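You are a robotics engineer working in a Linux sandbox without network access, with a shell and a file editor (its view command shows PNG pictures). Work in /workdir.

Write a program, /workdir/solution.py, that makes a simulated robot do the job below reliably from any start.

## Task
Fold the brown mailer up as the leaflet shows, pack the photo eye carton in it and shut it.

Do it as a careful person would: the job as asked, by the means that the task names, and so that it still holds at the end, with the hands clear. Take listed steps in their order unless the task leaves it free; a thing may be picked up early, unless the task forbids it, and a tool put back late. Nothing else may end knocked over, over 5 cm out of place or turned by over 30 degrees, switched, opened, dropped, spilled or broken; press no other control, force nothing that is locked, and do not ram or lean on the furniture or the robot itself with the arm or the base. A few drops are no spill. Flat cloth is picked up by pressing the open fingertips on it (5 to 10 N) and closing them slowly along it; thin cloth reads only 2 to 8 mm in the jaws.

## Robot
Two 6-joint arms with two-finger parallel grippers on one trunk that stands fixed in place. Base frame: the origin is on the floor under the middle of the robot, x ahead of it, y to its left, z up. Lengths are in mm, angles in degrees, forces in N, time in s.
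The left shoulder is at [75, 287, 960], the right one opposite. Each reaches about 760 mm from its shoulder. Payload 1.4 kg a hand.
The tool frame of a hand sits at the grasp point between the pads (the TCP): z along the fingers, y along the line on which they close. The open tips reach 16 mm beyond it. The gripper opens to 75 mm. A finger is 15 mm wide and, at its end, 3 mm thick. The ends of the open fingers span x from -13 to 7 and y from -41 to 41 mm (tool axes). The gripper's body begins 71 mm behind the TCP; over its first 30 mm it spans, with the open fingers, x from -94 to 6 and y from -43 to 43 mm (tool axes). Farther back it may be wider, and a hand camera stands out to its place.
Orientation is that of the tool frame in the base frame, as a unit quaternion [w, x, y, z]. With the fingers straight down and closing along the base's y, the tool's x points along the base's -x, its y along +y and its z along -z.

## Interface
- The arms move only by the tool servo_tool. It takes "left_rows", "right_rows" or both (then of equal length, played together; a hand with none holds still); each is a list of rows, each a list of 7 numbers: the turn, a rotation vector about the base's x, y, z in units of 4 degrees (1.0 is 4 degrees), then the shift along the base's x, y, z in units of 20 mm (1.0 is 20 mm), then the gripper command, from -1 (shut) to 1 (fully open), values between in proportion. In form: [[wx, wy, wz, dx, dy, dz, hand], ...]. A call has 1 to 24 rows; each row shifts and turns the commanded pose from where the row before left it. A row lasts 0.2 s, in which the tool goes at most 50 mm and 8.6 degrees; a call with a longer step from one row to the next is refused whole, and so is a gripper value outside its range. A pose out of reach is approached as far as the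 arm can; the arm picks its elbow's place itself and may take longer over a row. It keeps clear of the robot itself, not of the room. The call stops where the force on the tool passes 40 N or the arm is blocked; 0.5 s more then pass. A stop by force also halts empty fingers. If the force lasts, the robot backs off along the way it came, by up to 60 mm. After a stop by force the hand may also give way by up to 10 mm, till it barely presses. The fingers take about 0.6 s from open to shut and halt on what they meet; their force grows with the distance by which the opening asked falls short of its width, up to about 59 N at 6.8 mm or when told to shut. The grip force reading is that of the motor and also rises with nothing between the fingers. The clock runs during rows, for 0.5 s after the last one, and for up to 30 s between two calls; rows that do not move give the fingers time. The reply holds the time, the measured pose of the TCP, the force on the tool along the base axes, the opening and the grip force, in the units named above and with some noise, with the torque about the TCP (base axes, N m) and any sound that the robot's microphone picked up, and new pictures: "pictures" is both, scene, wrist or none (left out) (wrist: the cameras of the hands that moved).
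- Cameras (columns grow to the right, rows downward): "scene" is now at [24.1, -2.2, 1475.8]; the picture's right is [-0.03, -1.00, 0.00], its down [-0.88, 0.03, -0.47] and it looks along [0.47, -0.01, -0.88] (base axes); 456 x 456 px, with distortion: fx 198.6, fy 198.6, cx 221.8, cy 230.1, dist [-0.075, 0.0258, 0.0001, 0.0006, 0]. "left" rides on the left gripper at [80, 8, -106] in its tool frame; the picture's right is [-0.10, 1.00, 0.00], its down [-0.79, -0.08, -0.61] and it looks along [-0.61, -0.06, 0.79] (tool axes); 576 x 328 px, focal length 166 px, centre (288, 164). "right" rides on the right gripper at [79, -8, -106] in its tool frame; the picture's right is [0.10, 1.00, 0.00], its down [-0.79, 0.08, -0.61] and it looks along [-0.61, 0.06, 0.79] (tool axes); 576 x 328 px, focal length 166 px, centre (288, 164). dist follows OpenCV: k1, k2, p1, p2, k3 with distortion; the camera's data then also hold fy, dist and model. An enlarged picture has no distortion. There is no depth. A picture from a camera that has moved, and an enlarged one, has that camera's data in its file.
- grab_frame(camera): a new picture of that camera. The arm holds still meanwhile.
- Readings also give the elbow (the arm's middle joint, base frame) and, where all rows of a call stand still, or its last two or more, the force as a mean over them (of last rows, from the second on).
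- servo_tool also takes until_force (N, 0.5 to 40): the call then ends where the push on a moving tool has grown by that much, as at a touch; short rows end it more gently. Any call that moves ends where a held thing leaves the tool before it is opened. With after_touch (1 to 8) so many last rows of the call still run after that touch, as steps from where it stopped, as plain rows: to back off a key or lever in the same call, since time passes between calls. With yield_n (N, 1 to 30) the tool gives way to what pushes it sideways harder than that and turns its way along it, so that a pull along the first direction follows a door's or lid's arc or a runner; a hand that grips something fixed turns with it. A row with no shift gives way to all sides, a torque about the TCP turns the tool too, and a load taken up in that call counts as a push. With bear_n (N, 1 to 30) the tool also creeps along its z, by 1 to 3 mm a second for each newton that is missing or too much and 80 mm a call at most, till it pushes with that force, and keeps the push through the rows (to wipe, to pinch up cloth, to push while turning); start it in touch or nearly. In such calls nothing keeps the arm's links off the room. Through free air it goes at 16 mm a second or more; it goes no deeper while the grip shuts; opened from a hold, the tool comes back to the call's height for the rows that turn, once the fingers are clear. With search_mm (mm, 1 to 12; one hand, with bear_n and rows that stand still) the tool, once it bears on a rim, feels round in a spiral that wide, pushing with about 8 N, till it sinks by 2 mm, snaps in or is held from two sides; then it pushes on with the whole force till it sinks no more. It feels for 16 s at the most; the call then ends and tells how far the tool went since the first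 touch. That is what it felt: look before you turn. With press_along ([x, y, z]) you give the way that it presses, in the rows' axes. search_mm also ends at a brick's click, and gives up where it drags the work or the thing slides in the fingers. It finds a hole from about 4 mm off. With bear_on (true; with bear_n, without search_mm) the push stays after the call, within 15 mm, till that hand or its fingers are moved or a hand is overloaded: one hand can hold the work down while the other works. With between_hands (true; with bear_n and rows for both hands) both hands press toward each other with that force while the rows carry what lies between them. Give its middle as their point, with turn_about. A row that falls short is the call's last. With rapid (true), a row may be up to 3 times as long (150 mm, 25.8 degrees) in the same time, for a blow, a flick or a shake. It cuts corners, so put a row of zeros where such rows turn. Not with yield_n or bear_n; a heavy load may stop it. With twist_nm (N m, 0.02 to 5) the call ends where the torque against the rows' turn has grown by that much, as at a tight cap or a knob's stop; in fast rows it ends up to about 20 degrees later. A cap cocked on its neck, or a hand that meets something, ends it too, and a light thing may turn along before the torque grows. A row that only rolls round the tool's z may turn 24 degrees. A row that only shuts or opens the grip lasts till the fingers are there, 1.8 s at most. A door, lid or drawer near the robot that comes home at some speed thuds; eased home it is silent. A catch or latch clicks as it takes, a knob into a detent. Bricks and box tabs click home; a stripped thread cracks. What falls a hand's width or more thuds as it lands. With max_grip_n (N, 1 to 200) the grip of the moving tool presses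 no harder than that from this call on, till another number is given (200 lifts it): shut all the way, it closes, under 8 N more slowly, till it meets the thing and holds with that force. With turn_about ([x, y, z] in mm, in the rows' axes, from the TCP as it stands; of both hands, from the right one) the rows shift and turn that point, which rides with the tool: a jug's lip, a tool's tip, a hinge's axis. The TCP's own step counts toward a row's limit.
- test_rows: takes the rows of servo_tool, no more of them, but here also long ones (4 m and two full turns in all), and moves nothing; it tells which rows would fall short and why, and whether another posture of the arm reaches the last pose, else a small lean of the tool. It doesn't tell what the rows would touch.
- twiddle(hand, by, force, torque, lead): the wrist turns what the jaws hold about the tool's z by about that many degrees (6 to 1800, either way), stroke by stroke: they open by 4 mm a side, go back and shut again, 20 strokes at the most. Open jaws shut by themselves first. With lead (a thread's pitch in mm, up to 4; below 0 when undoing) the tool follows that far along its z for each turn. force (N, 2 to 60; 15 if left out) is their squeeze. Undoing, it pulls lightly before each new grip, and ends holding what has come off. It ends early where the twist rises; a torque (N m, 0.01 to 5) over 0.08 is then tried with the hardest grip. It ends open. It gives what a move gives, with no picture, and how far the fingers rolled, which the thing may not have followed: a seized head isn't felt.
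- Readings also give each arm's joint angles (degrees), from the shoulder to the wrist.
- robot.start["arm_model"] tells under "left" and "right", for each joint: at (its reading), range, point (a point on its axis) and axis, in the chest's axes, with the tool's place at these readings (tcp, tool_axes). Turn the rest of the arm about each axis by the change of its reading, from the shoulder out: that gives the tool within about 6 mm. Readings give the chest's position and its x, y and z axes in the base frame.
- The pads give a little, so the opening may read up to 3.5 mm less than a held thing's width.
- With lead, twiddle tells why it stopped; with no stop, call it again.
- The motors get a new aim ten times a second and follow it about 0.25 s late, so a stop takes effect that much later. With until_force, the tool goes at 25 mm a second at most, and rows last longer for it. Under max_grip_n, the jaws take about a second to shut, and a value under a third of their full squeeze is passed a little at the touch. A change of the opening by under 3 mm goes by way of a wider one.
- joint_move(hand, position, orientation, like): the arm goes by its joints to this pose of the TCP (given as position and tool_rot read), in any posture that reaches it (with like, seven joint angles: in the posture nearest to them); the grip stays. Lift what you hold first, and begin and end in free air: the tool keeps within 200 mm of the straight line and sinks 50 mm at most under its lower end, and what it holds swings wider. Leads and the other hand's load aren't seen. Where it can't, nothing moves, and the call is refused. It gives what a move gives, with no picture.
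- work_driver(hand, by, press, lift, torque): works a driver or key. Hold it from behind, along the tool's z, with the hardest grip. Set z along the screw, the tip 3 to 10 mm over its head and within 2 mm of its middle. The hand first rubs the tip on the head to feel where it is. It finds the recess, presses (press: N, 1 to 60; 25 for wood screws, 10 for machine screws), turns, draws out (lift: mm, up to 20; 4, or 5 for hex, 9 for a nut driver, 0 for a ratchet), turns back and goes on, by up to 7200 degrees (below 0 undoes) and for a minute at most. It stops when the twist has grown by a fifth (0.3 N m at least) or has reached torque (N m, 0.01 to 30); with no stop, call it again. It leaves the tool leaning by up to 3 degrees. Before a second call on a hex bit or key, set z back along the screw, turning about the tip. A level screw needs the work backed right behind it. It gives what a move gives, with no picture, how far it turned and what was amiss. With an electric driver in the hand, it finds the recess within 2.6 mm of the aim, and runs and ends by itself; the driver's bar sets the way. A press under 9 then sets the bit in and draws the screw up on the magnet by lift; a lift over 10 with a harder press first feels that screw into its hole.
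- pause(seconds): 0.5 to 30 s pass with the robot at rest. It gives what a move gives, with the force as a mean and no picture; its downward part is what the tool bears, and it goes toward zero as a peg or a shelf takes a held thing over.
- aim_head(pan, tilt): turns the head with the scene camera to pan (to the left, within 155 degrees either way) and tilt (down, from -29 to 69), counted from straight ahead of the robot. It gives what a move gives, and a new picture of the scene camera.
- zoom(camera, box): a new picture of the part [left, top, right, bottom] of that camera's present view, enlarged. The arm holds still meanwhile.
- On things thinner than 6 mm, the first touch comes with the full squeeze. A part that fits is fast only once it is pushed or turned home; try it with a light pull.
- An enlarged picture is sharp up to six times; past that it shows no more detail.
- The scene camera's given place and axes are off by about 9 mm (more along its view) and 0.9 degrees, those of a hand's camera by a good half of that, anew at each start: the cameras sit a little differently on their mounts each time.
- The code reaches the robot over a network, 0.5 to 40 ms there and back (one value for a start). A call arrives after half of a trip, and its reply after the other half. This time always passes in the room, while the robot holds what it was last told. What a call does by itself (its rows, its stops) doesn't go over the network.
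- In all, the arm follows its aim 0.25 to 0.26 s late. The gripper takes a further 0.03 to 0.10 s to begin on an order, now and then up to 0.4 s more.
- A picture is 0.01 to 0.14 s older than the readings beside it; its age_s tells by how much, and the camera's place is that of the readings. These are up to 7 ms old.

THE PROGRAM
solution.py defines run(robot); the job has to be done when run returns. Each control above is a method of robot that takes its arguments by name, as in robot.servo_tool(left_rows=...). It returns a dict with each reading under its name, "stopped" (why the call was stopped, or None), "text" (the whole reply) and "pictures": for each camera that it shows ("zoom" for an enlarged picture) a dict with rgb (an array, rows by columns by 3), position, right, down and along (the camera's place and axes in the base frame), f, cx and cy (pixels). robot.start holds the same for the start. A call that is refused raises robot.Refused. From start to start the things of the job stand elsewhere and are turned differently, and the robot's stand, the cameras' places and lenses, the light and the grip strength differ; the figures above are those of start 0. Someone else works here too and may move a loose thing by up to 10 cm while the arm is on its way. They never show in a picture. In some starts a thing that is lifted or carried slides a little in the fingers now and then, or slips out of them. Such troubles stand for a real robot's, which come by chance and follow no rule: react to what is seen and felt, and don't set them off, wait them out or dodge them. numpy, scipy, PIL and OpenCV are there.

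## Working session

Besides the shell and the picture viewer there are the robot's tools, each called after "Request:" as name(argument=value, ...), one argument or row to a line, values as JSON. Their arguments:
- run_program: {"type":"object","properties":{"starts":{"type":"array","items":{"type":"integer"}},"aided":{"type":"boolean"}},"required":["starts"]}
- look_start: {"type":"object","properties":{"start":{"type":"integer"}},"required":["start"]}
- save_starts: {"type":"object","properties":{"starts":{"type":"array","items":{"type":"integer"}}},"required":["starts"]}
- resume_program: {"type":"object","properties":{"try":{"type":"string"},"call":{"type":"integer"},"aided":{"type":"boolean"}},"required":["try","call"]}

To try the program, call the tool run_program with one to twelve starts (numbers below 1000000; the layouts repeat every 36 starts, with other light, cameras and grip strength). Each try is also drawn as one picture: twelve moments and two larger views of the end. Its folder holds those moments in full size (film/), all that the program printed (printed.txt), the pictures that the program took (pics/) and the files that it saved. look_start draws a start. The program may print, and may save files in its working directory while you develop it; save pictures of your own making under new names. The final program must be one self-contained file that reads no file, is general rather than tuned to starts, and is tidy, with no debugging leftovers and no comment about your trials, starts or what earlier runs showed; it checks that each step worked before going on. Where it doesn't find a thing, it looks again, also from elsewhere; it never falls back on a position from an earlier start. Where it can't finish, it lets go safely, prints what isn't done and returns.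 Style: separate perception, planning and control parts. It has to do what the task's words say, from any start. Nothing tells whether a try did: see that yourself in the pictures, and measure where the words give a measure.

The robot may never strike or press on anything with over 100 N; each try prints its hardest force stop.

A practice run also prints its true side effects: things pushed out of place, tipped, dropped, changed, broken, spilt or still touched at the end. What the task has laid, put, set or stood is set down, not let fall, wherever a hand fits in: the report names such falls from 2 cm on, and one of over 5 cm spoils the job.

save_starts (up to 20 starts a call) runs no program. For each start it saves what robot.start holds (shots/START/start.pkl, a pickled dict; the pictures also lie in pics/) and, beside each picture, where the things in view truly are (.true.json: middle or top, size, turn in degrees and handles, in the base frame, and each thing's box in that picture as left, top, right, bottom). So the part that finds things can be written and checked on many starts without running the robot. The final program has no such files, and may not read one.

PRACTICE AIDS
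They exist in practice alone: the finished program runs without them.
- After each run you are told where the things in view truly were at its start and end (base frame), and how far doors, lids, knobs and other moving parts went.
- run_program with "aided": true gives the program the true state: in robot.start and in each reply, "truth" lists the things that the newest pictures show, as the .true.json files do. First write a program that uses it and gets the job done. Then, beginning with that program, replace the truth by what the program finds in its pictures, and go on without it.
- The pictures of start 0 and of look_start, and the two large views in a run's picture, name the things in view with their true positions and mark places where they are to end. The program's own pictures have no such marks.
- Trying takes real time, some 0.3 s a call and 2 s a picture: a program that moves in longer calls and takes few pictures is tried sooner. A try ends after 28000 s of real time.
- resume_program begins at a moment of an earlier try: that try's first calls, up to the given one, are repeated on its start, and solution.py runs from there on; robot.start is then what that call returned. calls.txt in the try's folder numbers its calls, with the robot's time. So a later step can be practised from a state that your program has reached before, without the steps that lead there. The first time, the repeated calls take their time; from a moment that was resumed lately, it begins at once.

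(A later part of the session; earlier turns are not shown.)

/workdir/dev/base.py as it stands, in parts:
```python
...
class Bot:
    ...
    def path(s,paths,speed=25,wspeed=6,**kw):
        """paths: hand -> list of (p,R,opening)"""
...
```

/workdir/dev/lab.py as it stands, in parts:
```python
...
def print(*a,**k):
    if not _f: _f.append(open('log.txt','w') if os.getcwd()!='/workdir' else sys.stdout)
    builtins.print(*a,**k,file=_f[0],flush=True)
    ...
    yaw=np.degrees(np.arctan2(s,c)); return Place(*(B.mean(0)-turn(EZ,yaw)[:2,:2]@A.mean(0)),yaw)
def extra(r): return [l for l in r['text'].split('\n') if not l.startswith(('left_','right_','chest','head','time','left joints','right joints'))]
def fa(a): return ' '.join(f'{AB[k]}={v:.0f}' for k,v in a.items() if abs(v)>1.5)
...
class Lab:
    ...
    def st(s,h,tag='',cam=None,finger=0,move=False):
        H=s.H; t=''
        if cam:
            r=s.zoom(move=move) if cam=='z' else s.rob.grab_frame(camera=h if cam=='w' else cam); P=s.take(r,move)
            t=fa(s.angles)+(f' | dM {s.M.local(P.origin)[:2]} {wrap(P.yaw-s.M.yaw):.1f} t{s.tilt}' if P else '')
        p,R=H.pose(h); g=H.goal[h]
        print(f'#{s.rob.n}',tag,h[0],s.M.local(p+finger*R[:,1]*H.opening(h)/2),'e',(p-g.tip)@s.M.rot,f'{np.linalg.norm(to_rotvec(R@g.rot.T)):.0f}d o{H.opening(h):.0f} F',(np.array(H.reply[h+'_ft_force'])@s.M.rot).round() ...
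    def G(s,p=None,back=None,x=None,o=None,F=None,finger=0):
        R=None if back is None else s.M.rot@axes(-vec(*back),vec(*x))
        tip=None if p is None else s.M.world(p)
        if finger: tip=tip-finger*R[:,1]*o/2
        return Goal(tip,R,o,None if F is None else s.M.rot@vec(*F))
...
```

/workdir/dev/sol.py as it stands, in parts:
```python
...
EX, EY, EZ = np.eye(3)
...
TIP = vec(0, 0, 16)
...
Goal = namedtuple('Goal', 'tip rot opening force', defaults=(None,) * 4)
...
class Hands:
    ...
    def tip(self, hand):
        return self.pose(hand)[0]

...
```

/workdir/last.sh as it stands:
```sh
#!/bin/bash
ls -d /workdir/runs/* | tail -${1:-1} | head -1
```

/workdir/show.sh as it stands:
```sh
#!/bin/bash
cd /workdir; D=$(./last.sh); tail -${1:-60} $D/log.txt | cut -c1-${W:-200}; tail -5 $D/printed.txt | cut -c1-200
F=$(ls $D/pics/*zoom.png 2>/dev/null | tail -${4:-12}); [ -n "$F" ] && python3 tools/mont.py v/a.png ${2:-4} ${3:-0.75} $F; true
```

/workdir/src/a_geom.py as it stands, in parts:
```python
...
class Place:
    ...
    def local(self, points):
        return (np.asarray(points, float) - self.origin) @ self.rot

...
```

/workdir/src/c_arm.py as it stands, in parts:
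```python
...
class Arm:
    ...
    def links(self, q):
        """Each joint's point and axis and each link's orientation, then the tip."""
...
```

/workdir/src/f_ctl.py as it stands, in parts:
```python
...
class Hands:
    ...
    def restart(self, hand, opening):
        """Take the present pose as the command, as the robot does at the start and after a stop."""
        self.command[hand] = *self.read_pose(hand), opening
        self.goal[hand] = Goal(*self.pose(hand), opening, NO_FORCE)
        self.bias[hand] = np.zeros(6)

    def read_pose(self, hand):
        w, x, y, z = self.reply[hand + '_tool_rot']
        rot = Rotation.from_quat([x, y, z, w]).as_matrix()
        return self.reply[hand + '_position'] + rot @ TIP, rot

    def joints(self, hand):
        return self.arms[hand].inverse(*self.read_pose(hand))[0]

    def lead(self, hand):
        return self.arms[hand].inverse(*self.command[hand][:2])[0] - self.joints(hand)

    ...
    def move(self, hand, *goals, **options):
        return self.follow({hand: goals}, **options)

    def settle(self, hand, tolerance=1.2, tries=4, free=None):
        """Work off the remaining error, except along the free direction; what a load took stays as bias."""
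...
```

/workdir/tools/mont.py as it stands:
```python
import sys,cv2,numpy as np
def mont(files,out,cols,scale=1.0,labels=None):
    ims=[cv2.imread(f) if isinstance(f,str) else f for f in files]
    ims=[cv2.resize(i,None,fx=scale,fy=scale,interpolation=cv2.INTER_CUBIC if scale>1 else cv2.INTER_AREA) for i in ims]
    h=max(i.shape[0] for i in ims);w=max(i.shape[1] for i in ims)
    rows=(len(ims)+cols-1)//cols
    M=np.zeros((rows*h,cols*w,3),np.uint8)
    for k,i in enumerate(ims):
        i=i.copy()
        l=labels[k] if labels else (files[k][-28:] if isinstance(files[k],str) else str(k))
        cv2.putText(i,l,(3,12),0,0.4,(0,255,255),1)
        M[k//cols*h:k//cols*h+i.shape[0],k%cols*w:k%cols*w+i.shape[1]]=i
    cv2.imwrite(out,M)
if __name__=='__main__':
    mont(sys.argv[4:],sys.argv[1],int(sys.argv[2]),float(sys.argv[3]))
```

Request:
run_program(
  starts=[14],
  aided=true,
)

```text
start 14: the program ran to its end; ended at 81 s after 64 calls; force stops 0; side effects: mailer is still touched; picture: runs/021_start14/film.png
truly, at the start (base frame, mm): brown mailer middle [382.0, 86.0, 731.0], turned -81.0 degrees; photo eye carton middle [549.0, -175.0, 743.0], turned 117.0 degrees; brown mailer inside top [386.0, 86.0, 733.0], turned -81.0 degrees; brown mailer left front ear middle [283.0, 185.0, 731.0], turned to -0.0 degrees (shut 90.0, open 0.0); brown mailer front wall middle [301.0, 72.0, 731.0], turned to 0.0 degrees (shut 90.0, open 0.0); brown mailer left outer wall middle [363.0, 204.0, 731.0], turned to -0.0 degrees (shut 90.0, open 0.0); brown mailer left wall top middle [358.0, 233.0, 731.0], turned to 0.0 degrees (shut 90.0, open 0.0); brown mailer left inner wall middle [353.0, 262.0, 731.0], turned to 0.0 degrees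 (shut 90.0, open 0.0); brown mailer left back ear middle [444.0, 212.0, 731.0], turned to 0.0 degrees (shut 90.0, open 0.0); brown mailer back wall middle [465.0, 99.0, 731.0], turned to -0.0 degrees (shut 90.0, open 0.0); brown mailer right front ear middle [321.0, -41.0, 731.0], turned to -0.0 degrees (shut 90.0, open 0.0); brown mailer right outer wall middle [402.0, -33.0, 731.0], turned to -0.0 degrees (shut 90.0, open 0.0); brown mailer left lid wing middle [529.0, 212.0, 731.0], turned to 0.0 degrees (shut 90.0, open 0.0); brown mailer right wall top middle [407.0, -62.0, 731.0], turned to 0.0 degrees (shut 90.0, open 0.0); brown mailer right back ear middle [482.0, -14.0, 731.0], turned to 0.0 degrees (shut 90.0, open 0.0); brown mailer lid middle [545.0, 112.0, 731.0], turned to -0.0 degrees (shut 90.0, open 0.0)
truly, at the end (base frame, mm): brown mailer middle [383.0, 86.0, 731.0], turned -81.0 degrees; photo eye carton middle [549.0, -175.0, 743.0], turned 117.0 degrees; brown mailer inside top [387.0, 86.0, 733.0], turned -81.0 degrees; brown mailer back wall middle [465.0, 99.0, 731.0], turned to 0.0 degrees (shut 90.0, open 0.0); brown mailer left back ear middle [444.0, 212.0, 732.0], turned to 0.0 degrees (shut 90.0, open 0.0); brown mailer right outer wall middle [402.0, -33.0, 732.0], turned to 0.0 degrees (shut 90.0, open 0.0); brown mailer front wall middle [301.0, 72.0, 732.0], turned to 0.0 degrees (shut 90.0, open 0.0); brown mailer right back ear middle [482.0, -14.0, 732.0], turned to 0.0 degrees (shut 90.0, open 0.0); brown mailer left lid wing middle [530.0, 213.0, 731.0], turned to -0.0 degrees (shut 90.0, open 0.0); brown mailer lid middle [545.0, 113.0, 731.0], turned to -0.0 degrees (shut 90.0, open 0.0); brown mailer right wall top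 middle [407.0, -62.0, 732.0], turned to -0.0 degrees (shut 90.0, open 0.0); brown mailer right front ear middle [321.0, -41.0, 732.0], turned to 0.0 degrees (shut 90.0, open 0.0); brown mailer left outer wall middle [363.0, 204.0, 731.0], turned to 0.0 degrees (shut 90.0, open 0.0); brown mailer left wall top middle [358.0, 234.0, 731.0], turned to -0.0 degrees (shut 90.0, open 0.0); brown mailer right inner wall middle [412.0, -91.0, 732.0], turned to -0.0 degrees (shut 90.0, open 0.0); brown mailer left inner wall middle [353.0, 263.0, 731.0], turned to -0.0 degrees (shut 90.0, open 0.0)
truly, parts that move: brown mailer left front ear turns from 90 (shut) to 0 (open) degrees: -0 at the start, -0 to -0 on the way, -0 at the end; brown mailer front wall turns from 90 (shut) to 0 (open) degrees: 0 at the start, 0 to 0 on the way, 0 at the end; brown mailer left outer wall turns from 90 (shut) to 0 (open) degrees: -0 at the start, -0 to -0 on the way, 0 at the end; brown mailer left wall top turns from 90 (shut) to 0 (open) degrees: 0 at the start, 0 to 0 on the way, -0 at the end; brown mailer left inner wall turns from 90 (shut) to 0 (open) degrees: 0 at the start, 0 to 0 on the way, -0 at the end; brown mailer left back ear turns from 90 (shut) to 0 (open) degrees: 0 at the start, 0 to 0 on the way, 0 at the end; brown mailer back wall turns from 90 (shut) to 0 (open) degrees: -0 at the start, -0 to -0 on the way, 0 at the end; brown mailer right front ear turns from 90 (shut) to 0 (open) degrees: -0 at the start, -0 to -0 on the way, 0 at the end
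```

```bash
cd /workdir && ./show.sh
```

```text
left [-0.   0.2 -0.2  2.   0.  -2.2 -1.  -1.6 -2.1  0.   0.1  0.3  7.3 -2.1 -5.  -0.1 -1.   0.1] 0.4
right [-0.   0.1 -0.3 -1.3 -0.7 -2.6  1.6  0.1  8.   0.2 -0.1 -0.3 -4.   0.9  1.5 -0.1 -0.6 -0.1] 0.2
== saved 41
   #45 ! stopped in row 4 (right hand): the arm was blocked (hand on something outside); the commanded pose is now the measured one stops so far: 1 stopped in row 4 (right hand): the arm was blocked (
#46 hold r [23.4 13.9  6.1] e [0. 0. 0.] 0d o0 F [ 1. -1.  5.]  | dM [ 0.4 -0.1] 0.0 t0
   #47 ! None stops so far: 1
   #48 ! None stops so far: 1
#48 down l [-148.3   80.9    6.4] e [1.4 3.7 7.3] 1d o74 F [ 1. -0.  2.] 
== saved 48
   #49 ! None stops so far: 1
#50 push l [-121.4   85.4    8.5] e [20.   7.7 11.7] 4d o74 F [ 0. -0. -1.]  | dM [-0.2  0. ] 0.0 t0
   #51 ! None stops so far: 1
#52 -142 3 l [-116.3   84.3    9.5] e [24.7  6.6  8.8] 5d o74 F [-0.  0. -3.]  | dM [-0.2  0.2] 0.0 t0
   #53 ! None stops so far: 1
#54 -140 11 l [-111.2   85.1   19.5] e [28.4  7.3 12.1] 5d o74 F [ 3.  5. -2.]  | dM [-0.4  0.3] -0.1 t0
   #55 ! None stops so far: 1
#56 -137 20 l [-115.4   84.    27.8] e [20.8  6.3 10. ] 4d o74 F [ 2.  6. -1.]  | dM [-0.4  0.3] -0.1 t0
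   #57 ! None stops so far: 1
#58 -130 31 l [-114.6   81.9   39.2] e [14.3  4.2  9. ] 3d o74 F [ 2.  3. -2.]  | dM [-0.4  0.3] -0.1 t0
   #59 ! None stops so far: 1
#60 -120 36 l [-107.4   81.9   42.7] e [11.8  4.2  7.3] 2d o74 F [ 1.  6. -2.]  | dM [-0.4  0.3] -0.1 t0
   #61 ! None stops so far: 1
#62 -108 38 l [-99.1  81.8  46.9] e [8.1 4.3 9.8] 2d o74 F [-2. -6.  1.]  | dM [-0.4  0.3] -0.1 t0
   #63 ! None stops so far: 1
#64 -95 36 l [-85.6  81.1  45.2] e [8.5 3.6 9.9] 2d o74 F [-3. -5.  1.]  | dM [-0.4  0.3] -0.1 t0
== saved 64
```

View /workdir/v/a.png

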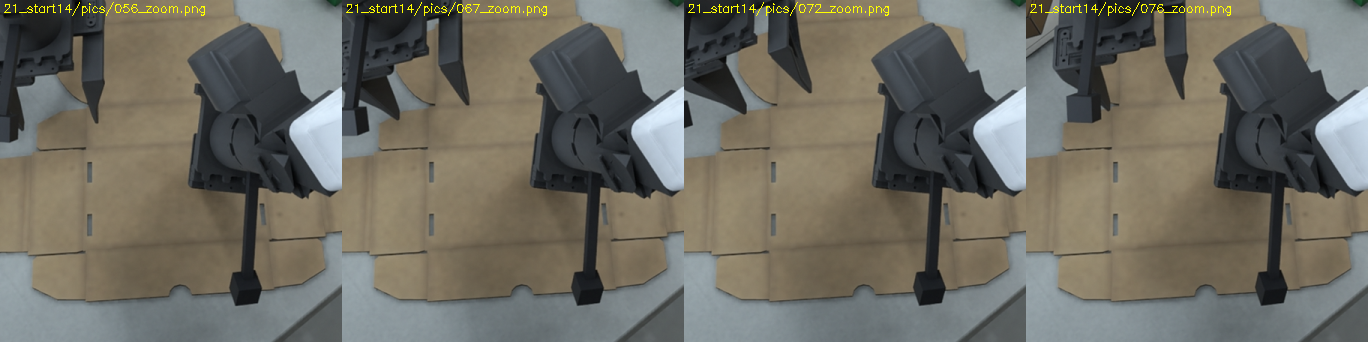

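```bash
cd /workdir && sed -i "s/not l.startswith(('left_','right_','chest','head','time','left joints','right joints'))/not l.startswith(('left_','right_','chest','head','time','left joints','right joints','stops so far'))/" dev/lab.py && cat > solution.py <<'E'
import sys; sys.path.insert(0,'/workdir/dev')
from lab import *
def lead_est(H,h):
    a=H.arms[h]; q=H.joints(h); pts,sp,rots,tip=a.links(q); tcp=tip-rots[-1]@TIP
    return -np.degrees((np.cross(sp,tcp-pts)@H.reply[h+'_ft_force']/1000+sp@H.reply[h+'_torque'])/a.STIFFNESS)
def run(robot):
    L=Lab(robot,'021',41); H=L.H; G=L.G; h='right'
    H.move('left',Goal(H.goal['left'].tip-EZ*40))
    for hb in((.3,-.5,.8),(.15,-.25,.95)):
        H.move(h,G((25,10,110),hb,(0,-1,0),0,(0,0,0)),G((25,10,30)),speed=35); H.settle(h,2); H.move(h,G((25,10,5)),speed=8)
        for f in range(6,27,3):
            c=None; ok=H.move(h,G(F=(0,0,-f))); 
            print(f,'lag',np.linalg.norm(H.command[h][0]-H.read_pose(h)[0]).round(),H.lead(h),'est',lead_est(H,h),H.reply[h+'_ft_force'],L.M.local(H.tip(h)),'| left',H.lead('left'),lead_est(H,'left'))
            if not ok: break
        H.restart('left',0) if not ok else 0
    H.move(h,G((25,10,30),(.3,-.5,.8),(0,-1,0),0,(0,0,0))); H.settle(h,2); H.move(h,G((25,10,5)),speed=8)
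    r=L.rob.servo_tool(right_rows=[[0,0,0,0,0,0,-1]]*10,bear_n=18,bear_on=True,press_along=[0,0,-1],pictures='none'); H.reply=r; print(r['text'][-500:]); L.st(h,'bear'); print(lead_est(H,h),H.lead(h))
    H.move('left',Goal(H.goal['left'].tip+EZ*20)); L.st(h,'bear'); print(lead_est(H,h))
    r=L.rob.servo_tool(right_rows=[[0,0,0,0,0,0.01,-1]],pictures='none'); H.reply=r;  L.st(h,'after'); print(lead_est(H,h))
    r=L.rob.servo_tool(right_rows=[[0,0,0,0,0,1,-1]],pictures='none'); H.reply=r;  L.st(h,'after'); print(lead_est(H,h))
E
```

```text
(no output)
```

Request:
resume_program(
  try="runs/021_start14",
  call=41,
  aided=true,
)

```text
start 14: the program ran to its end; ended at 95 s after 33 calls; force stops 0; side effects: mailer is still touched; picture: runs/022_start14/film.png
truly, at the start (base frame, mm): brown mailer middle [382.0, 86.0, 731.0], turned -81.0 degrees; photo eye carton middle [549.0, -175.0, 743.0], turned 117.0 degrees; brown mailer inside top [386.0, 86.0, 733.0], turned -81.0 degrees; brown mailer left front ear middle [283.0, 185.0, 731.0], turned to -0.0 degrees (shut 90.0, open 0.0); brown mailer front wall middle [301.0, 72.0, 731.0], turned to 0.0 degrees (shut 90.0, open 0.0); brown mailer left outer wall middle [363.0, 204.0, 731.0], turned to -0.0 degrees (shut 90.0, open 0.0); brown mailer left wall top middle [358.0, 233.0, 731.0], turned to 0.0 degrees (shut 90.0, open 0.0); brown mailer left inner wall middle [353.0, 262.0, 731.0], turned to 0.0 degrees (shut 90.0, open 0.0); brown mailer left back ear middle [444.0, 212.0, 731.0], turned to 0.0 degrees (shut 90.0, open 0.0); brown mailer back wall middle [465.0, 99.0, 731.0], turned to -0.0 degrees (shut 90.0, open 0.0); brown mailer right front ear middle [321.0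, -41.0, 731.0], turned to -0.0 degrees (shut 90.0, open 0.0); brown mailer right outer wall middle [402.0, -33.0, 731.0], turned to -0.0 degrees (shut 90.0, open 0.0); brown mailer left lid wing middle [529.0, 212.0, 731.0], turned to 0.0 degrees (shut 90.0, open 0.0); brown mailer right wall top middle [407.0, -62.0, 731.0], turned to 0.0 degrees (shut 90.0, open 0.0); brown mailer right back ear middle [482.0, -14.0, 731.0], turned to 0.0 degrees (shut 90.0, open 0.0); brown mailer lid middle [545.0, 112.0, 731.0], turned to -0.0 degrees (shut 90.0, open 0.0)
truly, at the end (base frame, mm): brown mailer middle [398.0, 105.0, 731.0], turned -81.0 degrees; photo eye carton middle [549.0, -175.0, 743.0], turned 117.0 degrees; brown mailer inside top [402.0, 106.0, 733.0], turned -81.0 degrees; brown mailer back wall middle [480.0, 118.0, 732.0], turned to 0.0 degrees (shut 90.0, open 0.0); brown mailer right outer wall middle [417.0, -13.0, 732.0], turned to 0.0 degrees (shut 90.0, open 0.0); brown mailer front wall middle [316.0, 92.0, 732.0], turned to 0.1 degrees (shut 90.0, open 0.0); brown mailer right back ear middle [497.0, 5.0, 732.0], turned to 0.0 degrees (shut 90.0, open 0.0); brown mailer right wall top middle [422.0, -43.0, 732.0], turned to -0.0 degrees (shut 90.0, open 0.0); brown mailer right front ear middle [335.0, -21.0, 732.0], turned to 0.0 degrees (shut 90.0, open 0.0); brown mailer left outer wall middle [379.0, 224.0, 731.0], turned to 0.0 degrees (shut 90.0, open 0.0); brown mailer right inner wall middle [426.0, -72.0, 732.0], turned to -0.0 degrees (shut 90.0, open 0.0); brown mailer lid middle [560.0, 131.0, 732.0], turned to 0.0 degrees (shut 90.0, open 0.0); brown mailer left back ear middle [460.0, 231.0, 732.0], turned to 0.0 degrees (shut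 90.0, open 0.0); brown mailer left front ear middle [299.0, 205.0, 732.0], turned to 0.0 degrees (shut 90.0, open 0.0); brown mailer right lid wing middle [578.0, 31.0, 732.0], turned to 0.0 degrees (shut 90.0, open 0.0); brown mailer left wall top middle [374.0, 253.0, 732.0], turned to 0.0 degrees (shut 90.0, open 0.0)
truly, parts that move: brown mailer left front ear turns from 90 (shut) to 0 (open) degrees: -0 at the start, -0 to -0 on the way, 0 at the end; brown mailer front wall turns from 90 (shut) to 0 (open) degrees: 0 at the start, 0 to 0.1 on the way, 0.1 at the end; brown mailer left outer wall turns from 90 (shut) to 0 (open) degrees: -0 at the start, -0 to -0 on the way, 0 at the end; brown mailer left wall top turns from 90 (shut) to 0 (open) degrees: 0 at the start, 0 to 0 on the way, 0 at the end; brown mailer left inner wall turns from 90 (shut) to 0 (open) degrees: 0 at the start, 0 to 0 on the way, 0 at the end; brown mailer left back ear turns from 90 (shut) to 0 (open) degrees: 0 at the start, 0 to 0 on the way, 0 at the end; brown mailer back wall turns from 90 (shut) to 0 (open) degrees: -0 at the start, -0 to -0 on the way, 0 at the end; brown mailer right front ear turns from 90 (shut) to 0 (open) degrees: -0 at the start, -0 to -0 on the way, 0 at the end
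```

```bash
cd /workdir && W=330 ./show.sh
```

```text
6 lag 61.0 [-0.4  2.8  2.3  4.1  0.7 -0.1] est [-0.3  2.8  1.7  5.6  1.6 -0.8] [-0.5, 0.7, 8.3] [22.9 12.1  6.1] | left [-0.1  0.6  0.9 -1.  -0.2  0. ] [ 0.1  0.2  0.3  0.1 -0.7  0.1]
9 lag 60.0 [-0.1  2.   1.3  7.2  1.1 -0.3] est [-0.3  2.3  1.5  5.3  1.4 -0.6] [-0.3, 0.7, 6.4] [23.8 12.4  6.1] | left [-0.1  0.5  0.9 -1.1 -0.1  0.1] [-0.   0.3  0.4 -0.4 -0.4  0.3]
12 lag 84.0 [ 0.   3.4  2.   8.8  0.5 -1.3] est [ 0.1  3.   2.   7.2  0.7 -1. ] [0.8, 0.5, 8.3] [24.8 10.8  4.8] | left [-0.   0.6  0.9 -1.1 -0.1  0.1] [ 0.1  0.1  0.1 -0.1 -0.8  0.2]
   #51 ! stopped in row 1 (right hand): the arm was blocked (hand on something outside); the commanded pose is now the measured one stopped in row 1 (right hand): the arm was blocked (hand on something outside); the commanded pose is now the measured one
15 lag 0.0 [0. 0. 0. 0. 0. 0.] est [ 0.1  1.   0.3  0.6  0.3 -0.3] [-0.9, -1.4, 3.7] [23.1 12.7  6.4] | left [-0.1  0.5  1.  -1.2 -0.1  0.1] [-0.   0.1  0.1 -0.3  0.4 -0.3]
6 lag 31.0 [ 0.2  3.  -0.1  1.6  0.5 -0.5] est [-0.2  1.5 -0.1 -5.6  1.6  0.2] [-4.0, -3.4, 6.8] [26.2  9.2  4.3] | left [ 0. -0. -0.  0.  0.  0.] [ 0.   0.   0.2  1.5 -0.4  0.3]
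9 lag 41.0 [ 0.   3.5  0.4  2.   0.5 -0.3] est [-0.2  2.2  0.5 -3.2  1.8 -0.1] [-3.0, -2.1, 8.0] [26.5  9.1  3.9] | left [ 0. -0. -0.  0.  0.  0.] [ 0.  -0.  -0.1 -0.3 -0.2  0.1]
12 lag 52.0 [ 0.1  4.1  1.   2.4  0.6 -0.4] est [ 0.   3.2  1.1 -2.9  1.4 -0.3] [-2.7, -2.8, 11.2] [27.5  9.4  3.7] | left [ 0. -0. -0.  0.  0.  0.] [ 0.1 -0.1 -0.2 -0.4 -0.4  0. ]
15 lag 58.0 [ 0.2  4.3  1.8  1.9  1.1 -0.7] est [ 0.4  3.9  2.1  2.   0.6 -0.3] [0.9, -0.8, 11.6] [26.3  8.6  3.4] | left [ 0. -0. -0.  0.  0.  0.] [ 0.1 -0.1 -0.2 -1.  -0.3  0.1]
18 lag 69.0 [ 0.1  4.5  2.7  2.3  1.7 -0.8] est [-0.1  4.8  2.8  4.2  2.1 -1.1] [0.7, 1.3, 13.8] [28.   9.5  3.2] | left [ 0. -0. -0.  0.  0.  0.] [-0.2 -0.  -0.1 -0.8  1.  -0.3]
21 lag 81.0 [ 0.2  5.6  2.9  2.9  1.4 -0.9] est [ 0.4  5.1  2.3 -0.2  1.4 -0.3] [-0.9, -2.6, 16.3] [27.4  8.   2.3] | left [ 0. -0. -0.  0.  0.  0.] [ 0.1  0.  -0.1 -0.8 -0.4  0.2]
24 lag 94.0 [-0.1  6.3  3.6  3.3  1.8 -1. ] est [-0.1  5.9  3.   1.6  2.7 -1. ] [-1.1, -0.4, 18.2] [28.3  7.7  2. ] | left [ 0. -0. -0.  0.  0.  0.] [ 0.1 -0.1 -0.   0.3 -0.5  0.3]
ight_ft_force: [-8.0, -8.7, 17.4]
right_mean force: [-4.78, -5.0, 11.42]
right_still pressing with: 18
right_torque: [-0.04, 0.0, 0.05]
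right_opening: 0.1
right_grasp_force: 37.0
right_joint angles: [44.5, 47.4, 0.0, 106.9, -17.0, 91.9, 42.9]
right_elbow: [209.8, -149.8, 1141.3]
right joints allow a turn about the tool's z of: [70.0, -160.0]
chest position: [-0.2, 0.0, 960.2]
chest axes: [[1.0, 0.0, 0.0003], [0.0, 1.0, 0.0002], [-0.0003, -0.0002, 1.0]]
head pan, tilt: [6.0, 63.8]
stops so far: 1
#71 bear r [ 5.2 33.8  4.4] e [-19.8  23.8  -0.6] 8d o0 F [ 7. -9. 17.] 
[-0.   4.3  0.4  0.4  2.4  0. ] [ 0.  -2.4  1.   9.   0.7  0.1]
#72 bear r [ 3.2 35.8  4.4] e [-21.8  25.8  -0.6] 8d o0 F [  8. -10.  19.] 
[ 0.2  4.9  0.6  1.4  2.  -0.2]
#73 after r [ 2.6 37.2  4.2] e [-22.4  27.2  -0.8] 8d o0 F [ 6. -7. 16.] 
[ 0.1  4.1  0.8  2.4  1.5 -0.2]
#74 after r [ 3.2 37.8  5.6] e [-21.8  27.8   0.6] 8d o0 F [ 0. -2.  7.] 
[-0.4  2.1  1.   3.6  1.6 -0.7]
```

```bash
cd /workdir; ls; wc -l src/*.py dev/*.py; cat build.py show.sh
```

```text
build.py
dev
last.sh
pics
runs
shots
show.sh
solution.py
src
start0
tools
v
   91 src/a_geom.py
   92 src/b_card.py
  106 src/c_arm.py
  117 src/d_see.py
  133 src/f_ctl.py
  131 dev/base.py
   48 dev/card.py
   64 dev/ctl.py
   90 dev/lab.py
  539 dev/sol.py
   50 dev/vis.py
 1461 total
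import glob,sys
src=''.join(open(f).read() for f in sorted(glob.glob('/workdir/src/[a-z]_*.py')))
open('/workdir/dev/sol.py','w').write(src)
if len(sys.argv)>1: open('/workdir/solution.py','w').write(src)
print(len(src.split('\n')),'lines')
#!/bin/bash
cd /workdir; D=$(./last.sh); tail -${1:-60} $D/log.txt | cut -c1-${W:-200}; tail -5 $D/printed.txt | cut -c1-200
F=$(ls $D/pics/*zoom.png 2>/dev/null | tail -${4:-12}); [ -n "$F" ] && python3 tools/mont.py v/a.png ${2:-4} ${3:-0.75} $F; true
```

```bash
cd /workdir; cat src/a_geom.py src/b_card.py src/c_arm.py
```

```text
"""Fold the brown mailer, pack the photo eye carton in it and shut the lid.

Lengths are in mm, angles in degrees, forces in N. The parts, in order: geometry, models of the
card and of the arms, perception, planning, control, and the job itself.
"""
from collections import namedtuple

import cv2
import numpy as np
from scipy import ndimage
from scipy.optimize import least_squares
from scipy.spatial.transform import Rotation

# ---------------------------------------------------------------------------------- geometry

EX, EY, EZ = np.eye(3)
HANDS = ('left', 'right')
OTHER = {'left': 'right', 'right': 'left'}
SIGN = {'left': -1, 'right': 1}
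TABLE = 730.0


class Failure(Exception):
    """A step could not be finished."""


def vec(*values):
    return np.array(values, float)


def sin(angle):
    return np.sin(np.radians(angle))


def cos(angle):
    return np.cos(np.radians(angle))


def bearing(v):
    return np.degrees(np.arctan2(v[1], v[0]))


def wrap(angle, period=360):
    return (angle + period / 2) % period - period / 2


def unit(v):
    v = np.asarray(v, float)
    return v / (np.linalg.norm(v, axis=-1, keepdims=True) + 1e-12)


def turn(axis, angle):
    """Rotation matrix about a unit axis."""
    x, y, z = axis
    k = np.array([[0, -z, y], [z, 0, -x], [-y, x, 0]])
    return np.eye(3) + sin(angle) * k + (1 - cos(angle)) * k @ k


def from_rotvec(v):
    return turn(unit(v), np.linalg.norm(v))


def to_rotvec(rot):
    return Rotation.from_matrix(rot).as_rotvec(degrees=True)


def blend(rot0, rot1, share):
    return from_rotvec(to_rotvec(rot1 @ rot0.T) * share) @ rot0


def axes(z, x):
    """Orientation with the given z, and with its x as near to the given one as can be."""
    z = unit(z)
    x = unit(np.asarray(x, float) - z * (z @ x))
    return np.column_stack([x, np.cross(z, x), z])


class Place:
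    """A frame lying on the table top."""

    def __init__(self, x, y, yaw):
        self.origin, self.yaw, self.rot = vec(x, y, TABLE), yaw, turn(EZ, yaw)

    def world(self, points):
        return self.origin + np.asarray(points, float) @ self.rot.T

    def local(self, points):
        return (np.asarray(points, float) - self.origin) @ self.rot

    def values(self):
        return vec(*self.origin[:2], self.yaw)


# ---------------------------------------------------------------------------- model: the card
# The mailer's frame lies under the middle of its floor: x to its right, y toward its lid.

HALF = 1.5
Panel = namedtuple('Panel', 'parent hinge outward outline')


def mirrored(outline):
    return [(-x, y) for x, y in outline[::-1]]


def flipped(outline):
    return [(x, -y) for x, y in outline[::-1]]


def cut_pattern():
    """The panels of the flat blank, each with the crease that joins it to its parent."""
    def whole(half):
        return half + mirrored(half)

    def band(half):
        return half + flipped(half)

    panels = {
        'floor': Panel(None, (0, 0), (0, 1), whole([(93, -56.5), (93, 56.5)])),
        'front': Panel('floor', (0, -56.5), (0, -1), whole(
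            [(0.01, -98.3), (5.5, -99.8), (9.5, -103.8), (11, -109.3), (90, -109.3), (90, -56.5)])),
        'back': Panel('floor', (0, 56.5), (0, 1), whole([(90, 56.5), (90, 109.4)])),
        'lid': Panel('back', (0, 109.4), (0, 1), whole([(82.4, 109.4), (82.4, 218.7)])),
        'flap': Panel('lid', (0, 218.7), (0, 1), whole(
            [(77.2, 218.7), (77.2, 243), (74.5, 254), (66.5, 262.2), (56, 265)]))}
    ear = [(90, 59.5), (138.3, 59.5), (142.3, 63.5), (142.3, 91.3), (117, 105.3), (90, 107.3)]
    wing = [(82.4, 112.3), (89, 113.3), (96, 117.3), (104, 124), (112, 133.5), (119, 144.5),
            (125.8, 158), (125.8, 196.3), (82.4, 211.8)]
    outer = band([(93, -56.5), (99, -57.8), (146, -57.8)])
    top = band([(146, -53.6), (153, -53.4)])
    inner = band([(153, -53.4), (204, -50.6), (204, -39.5), (206.7, -38), (206.7, -21), (204, -19.5)])
    for side in HANDS:
        for name, parent, x, outline in (
                ('front ear', 'front', 90, flipped(ear)), ('back ear', 'back', 90, ear),
                ('wing', 'lid', 82.4, wing), ('outer', 'floor', 93, outer),
                ('top', side + ' outer', 146, top), ('inner', side + ' top', 153, inner)):
            panels[f'{side} {name}'] = Panel(parent, (x * SIGN[side], 0), (SIGN[side], 0),
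                                             outline if side == 'right' else mirrored(outline))
    return panels


PANELS = cut_pattern()
NAMES = list(PANELS)
SLOTS = [[(s * x, t * y) for x, y in ((84.5, 17.8), (89, 17.8), (89, 41.3), (84.5, 41.3))]
         for s in (1, -1) for t in (1, -1)]


def panel_poses(angles):
    """For each panel (rot, shift), which take its flat mid-plane points to the mailer's frame."""
    poses = {'floor': (np.eye(3), vec(0, 0, HALF))}
    for name in NAMES[1:]:
        panel = PANELS[name]
        rot, shift = poses[panel.parent]
        fold = turn((panel.outward[1], -panel.outward[0], 0), angles.get(name, 0.0))
        hinge = vec(*panel.hinge, 0)
        poses[name] = rot @ fold, shift + rot @ (hinge - fold @ hinge)
    return poses


def rim_samples(step=4.0):
    """Rows of (panel, x, y, outward x, outward y, joined panel or -1) along all outlines."""
    outlines = [np.array(PANELS[name].outline, np.float32) for name in NAMES]
    loops = [(i, loop, 1) for i, loop in enumerate(outlines)]
    loops += [(0, np.array(slot, np.float32), -1) for slot in SLOTS]
    rows = []
    for index, loop, sense in loops:
        sense *= np.sign(cv2.contourArea(loop, True))
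        for a, b in zip(loop, np.roll(loop, -1, 0)):
            length = np.linalg.norm(b - a)
            if length < 5:
                continue
            along = (b - a) / length
            outward = sense * vec(along[1], -along[0])
            count = max(1, int((length - 2) / step))
            for share in (np.arange(count) + 0.5) / count:
                point = a + along * (1 + share * (length - 2))
                probe = tuple(map(float, point + 0.5 * outward))
                joined = [i for i, other in enumerate(outlines)
                          if i != index and cv2.pointPolygonTest(other, probe, False) > 0]
                rows.append((index, *point, *outward, joined[0] if joined else -1))
    return np.array(rows)


RIM = rim_samples()


# ---------------------------------------------------------------------------- model: the arms
# An arm's pose is that of its tip: the point midway between the ends of its fingers.

TIP = vec(0, 0, 16)
Sighting = namedtuple('Sighting', 'joints lead mount position rot weight')


class Arm:
    """Kinematics of one arm, and the errors between what its motors read and where it truly is."""
    LOW = vec(-148, -88, 2, -88, 2, -118)
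    HIGH = vec(173, 118, 175, 88, 178, 118)
    LINKS = np.array([[20, 0, 0], [0, 0, 264], [-60, 0, 245], [0, 0, 74], [0, 0, 0], [44, 0, 182.3]])
    CENTRES = np.array([[0, 0, 0], [0, 0, 132], [-54, 0, 122], [0, 0, 55], [0, 0, 35], [0, 0, 90]])
    MASSES = vec(0.15, 1.47, 0.98, 0.47, 0.4, 0.8)
    STIFFNESS = vec(80, 80, 80, 10, 10, 10)            # N m per radian
    FRICTION = vec(0.35, 1.2, 0.85, 0.8, 0.7, 0.7)     # lead of the command that starts a joint
    SAG = vec(0, 0.039, 0.084, 0.254, 0.579, 0)        # degrees per N m of weight
    PLAY = vec(0.175, 0.071, 0.031, 0.05, 0.104, 0.062)
    # Unknown at the start: joint offsets, camera shift and turn, shoulder shift and turn.
    USUAL = vec(*[0] * 16, -0.75, 0)
    SPREAD = vec(0.5, 0.5, 0.5, 2.5, 2, 1.5, 4, 4, 4, 0.5, 0.5, 0.5, 16, 14, 8, 0.3, 0.4, 1)

    def __init__(self, hand, shoulder):
        self.sign, self.shoulder = SIGN[hand], np.asarray(shoulder, float)
        self.errors, self.sightings = self.USUAL.copy(), []

    def links(self, q):
        """Each joint's point and axis and each link's orientation, then the tip."""
        s, point, rot = self.sign, self.shoulder, np.eye(3)
        points, spins, rots = [], [], []
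        for axis, angle, link in zip((s * EZ, EY, EY, EY, s * EX, s * EZ), q - vec(0, 0, 0, 0, 90, 0),
                                     self.LINKS):
            points.append(point)
            spins.append(rot @ axis)
            rot = rot @ turn(axis, angle)
            rots.append(rot)
            point = point + rot @ link
        return np.array(points), np.array(spins), np.array(rots), point

    def forward(self, q):
        _, _, rots, tip = self.links(q)
        return tip, rots[-1]

    def inverse(self, tip, rot):
        """Joint angles for a pose, and how far they are from the nearest limit."""
        wrist = tip - rot @ self.LINKS[5] - self.shoulder
        heading = bearing(wrist)
        r = turn(EZ, -heading) @ rot
        pitch = (bearing((r[2, 2], r[0, 2])) + 60) % 360 - 60
        out, up = np.hypot(*wrist[:2]) - 20 - 74 * sin(pitch), wrist[2] - 74 * cos(pitch)
        upper, lower, span = 264, np.hypot(60, 245), np.hypot(out, up)
        bend = np.degrees(np.arccos(np.clip((span**2 - upper**2 - lower**2) / (2 * upper * lower), -1, 1)))
        shoulder = bearing((up, out)) - bearing((upper + lower * cos(bend), lower * sin(bend)))
        elbow = bend + bearing((245, 60))
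        q = vec(self.sign * heading, shoulder, elbow, pitch - shoulder - elbow,
                90 - self.sign * np.degrees(np.arcsin(np.clip(r[1, 2], -1, 1))),
                self.sign * bearing((r[1, 1], r[1, 0])))
        return q, min((q - self.LOW).min(), (self.HIGH - q).min(), 0.7 * (upper + lower - span))

    def sag(self, q):
        points, spins, rots, _ = self.links(q)
        centres = points + np.einsum('kij,kj->ki', rots, self.CENTRES)
        mass = np.cumsum(self.MASSES[::-1])[::-1, None]
        moment = np.cumsum((self.MASSES[:, None] * centres)[::-1], 0)[::-1] - mass * points
        return self.SAG * (np.cross(moment, -0.00981 * EZ) * spins).sum(1)

    def give(self, q, force):
        """The lead of the command over the joints that makes the tip push with this force."""
        points, spins, _, tip = self.links(q)
        return np.degrees(np.cross(spins, tip - points) @ force / 1000 / self.STIFFNESS)

    def true_pose(self, q, lead, errors=None):
        """Where the tip truly is at these readings; lead is the command less the reading."""
        errors = self.errors if errors is None else errors
        tip, rot = self.forward(q + errors[:6] + self.sag(q) - self.PLAY * np.clip(lead / self.FRICTION, -1, 1))
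        lean = from_rotvec(errors[15:])
        return self.shoulder + errors[12:15] + lean @ (tip - self.shoulder), lean @ rot

    def readings(self, tip, rot):
        """The readings at which the tip truly has this pose, and their margin to the limits."""
        lean = from_rotvec(self.errors[15:])
        q, margin = self.inverse(self.shoulder + (tip - self.shoulder - self.errors[12:15]) @ lean, lean.T @ rot)
        q = q - self.errors[:6] - self.sag(q)
        return q, min((q - self.LOW).min(), (self.HIGH - q).min(), margin + 3)

    def camera_pose(self, q, lead, mount, errors=None):
        errors = self.errors if errors is None else errors
        tip, rot = self.true_pose(q, lead, errors)
        return tip + rot @ (mount[0] + errors[6:9]), rot @ from_rotvec(errors[9:12]) @ mount[1]

    def learn(self, sighting):
        """Refit the errors to all measured poses of the hand's camera."""
        self.sightings.append(sighting)

        def misfit(errors):
            rows = [(errors - self.USUAL) / self.SPREAD]
            for seen in self.sightings:
                position, rot = self.camera_pose(seen.joints, seen.lead, seen.mount, errors)
                rows.append(seen.weight @ np.r_[position - seen.position, to_rotvec(rot @ seen.rot.T)])
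            return np.concatenate(rows)

        fit = least_squares(misfit, self.errors, x_scale=self.SPREAD, max_nfev=4)
        self.errors = fit.x
        return np.sqrt(np.mean(fit.fun[-6:] ** 2))
```

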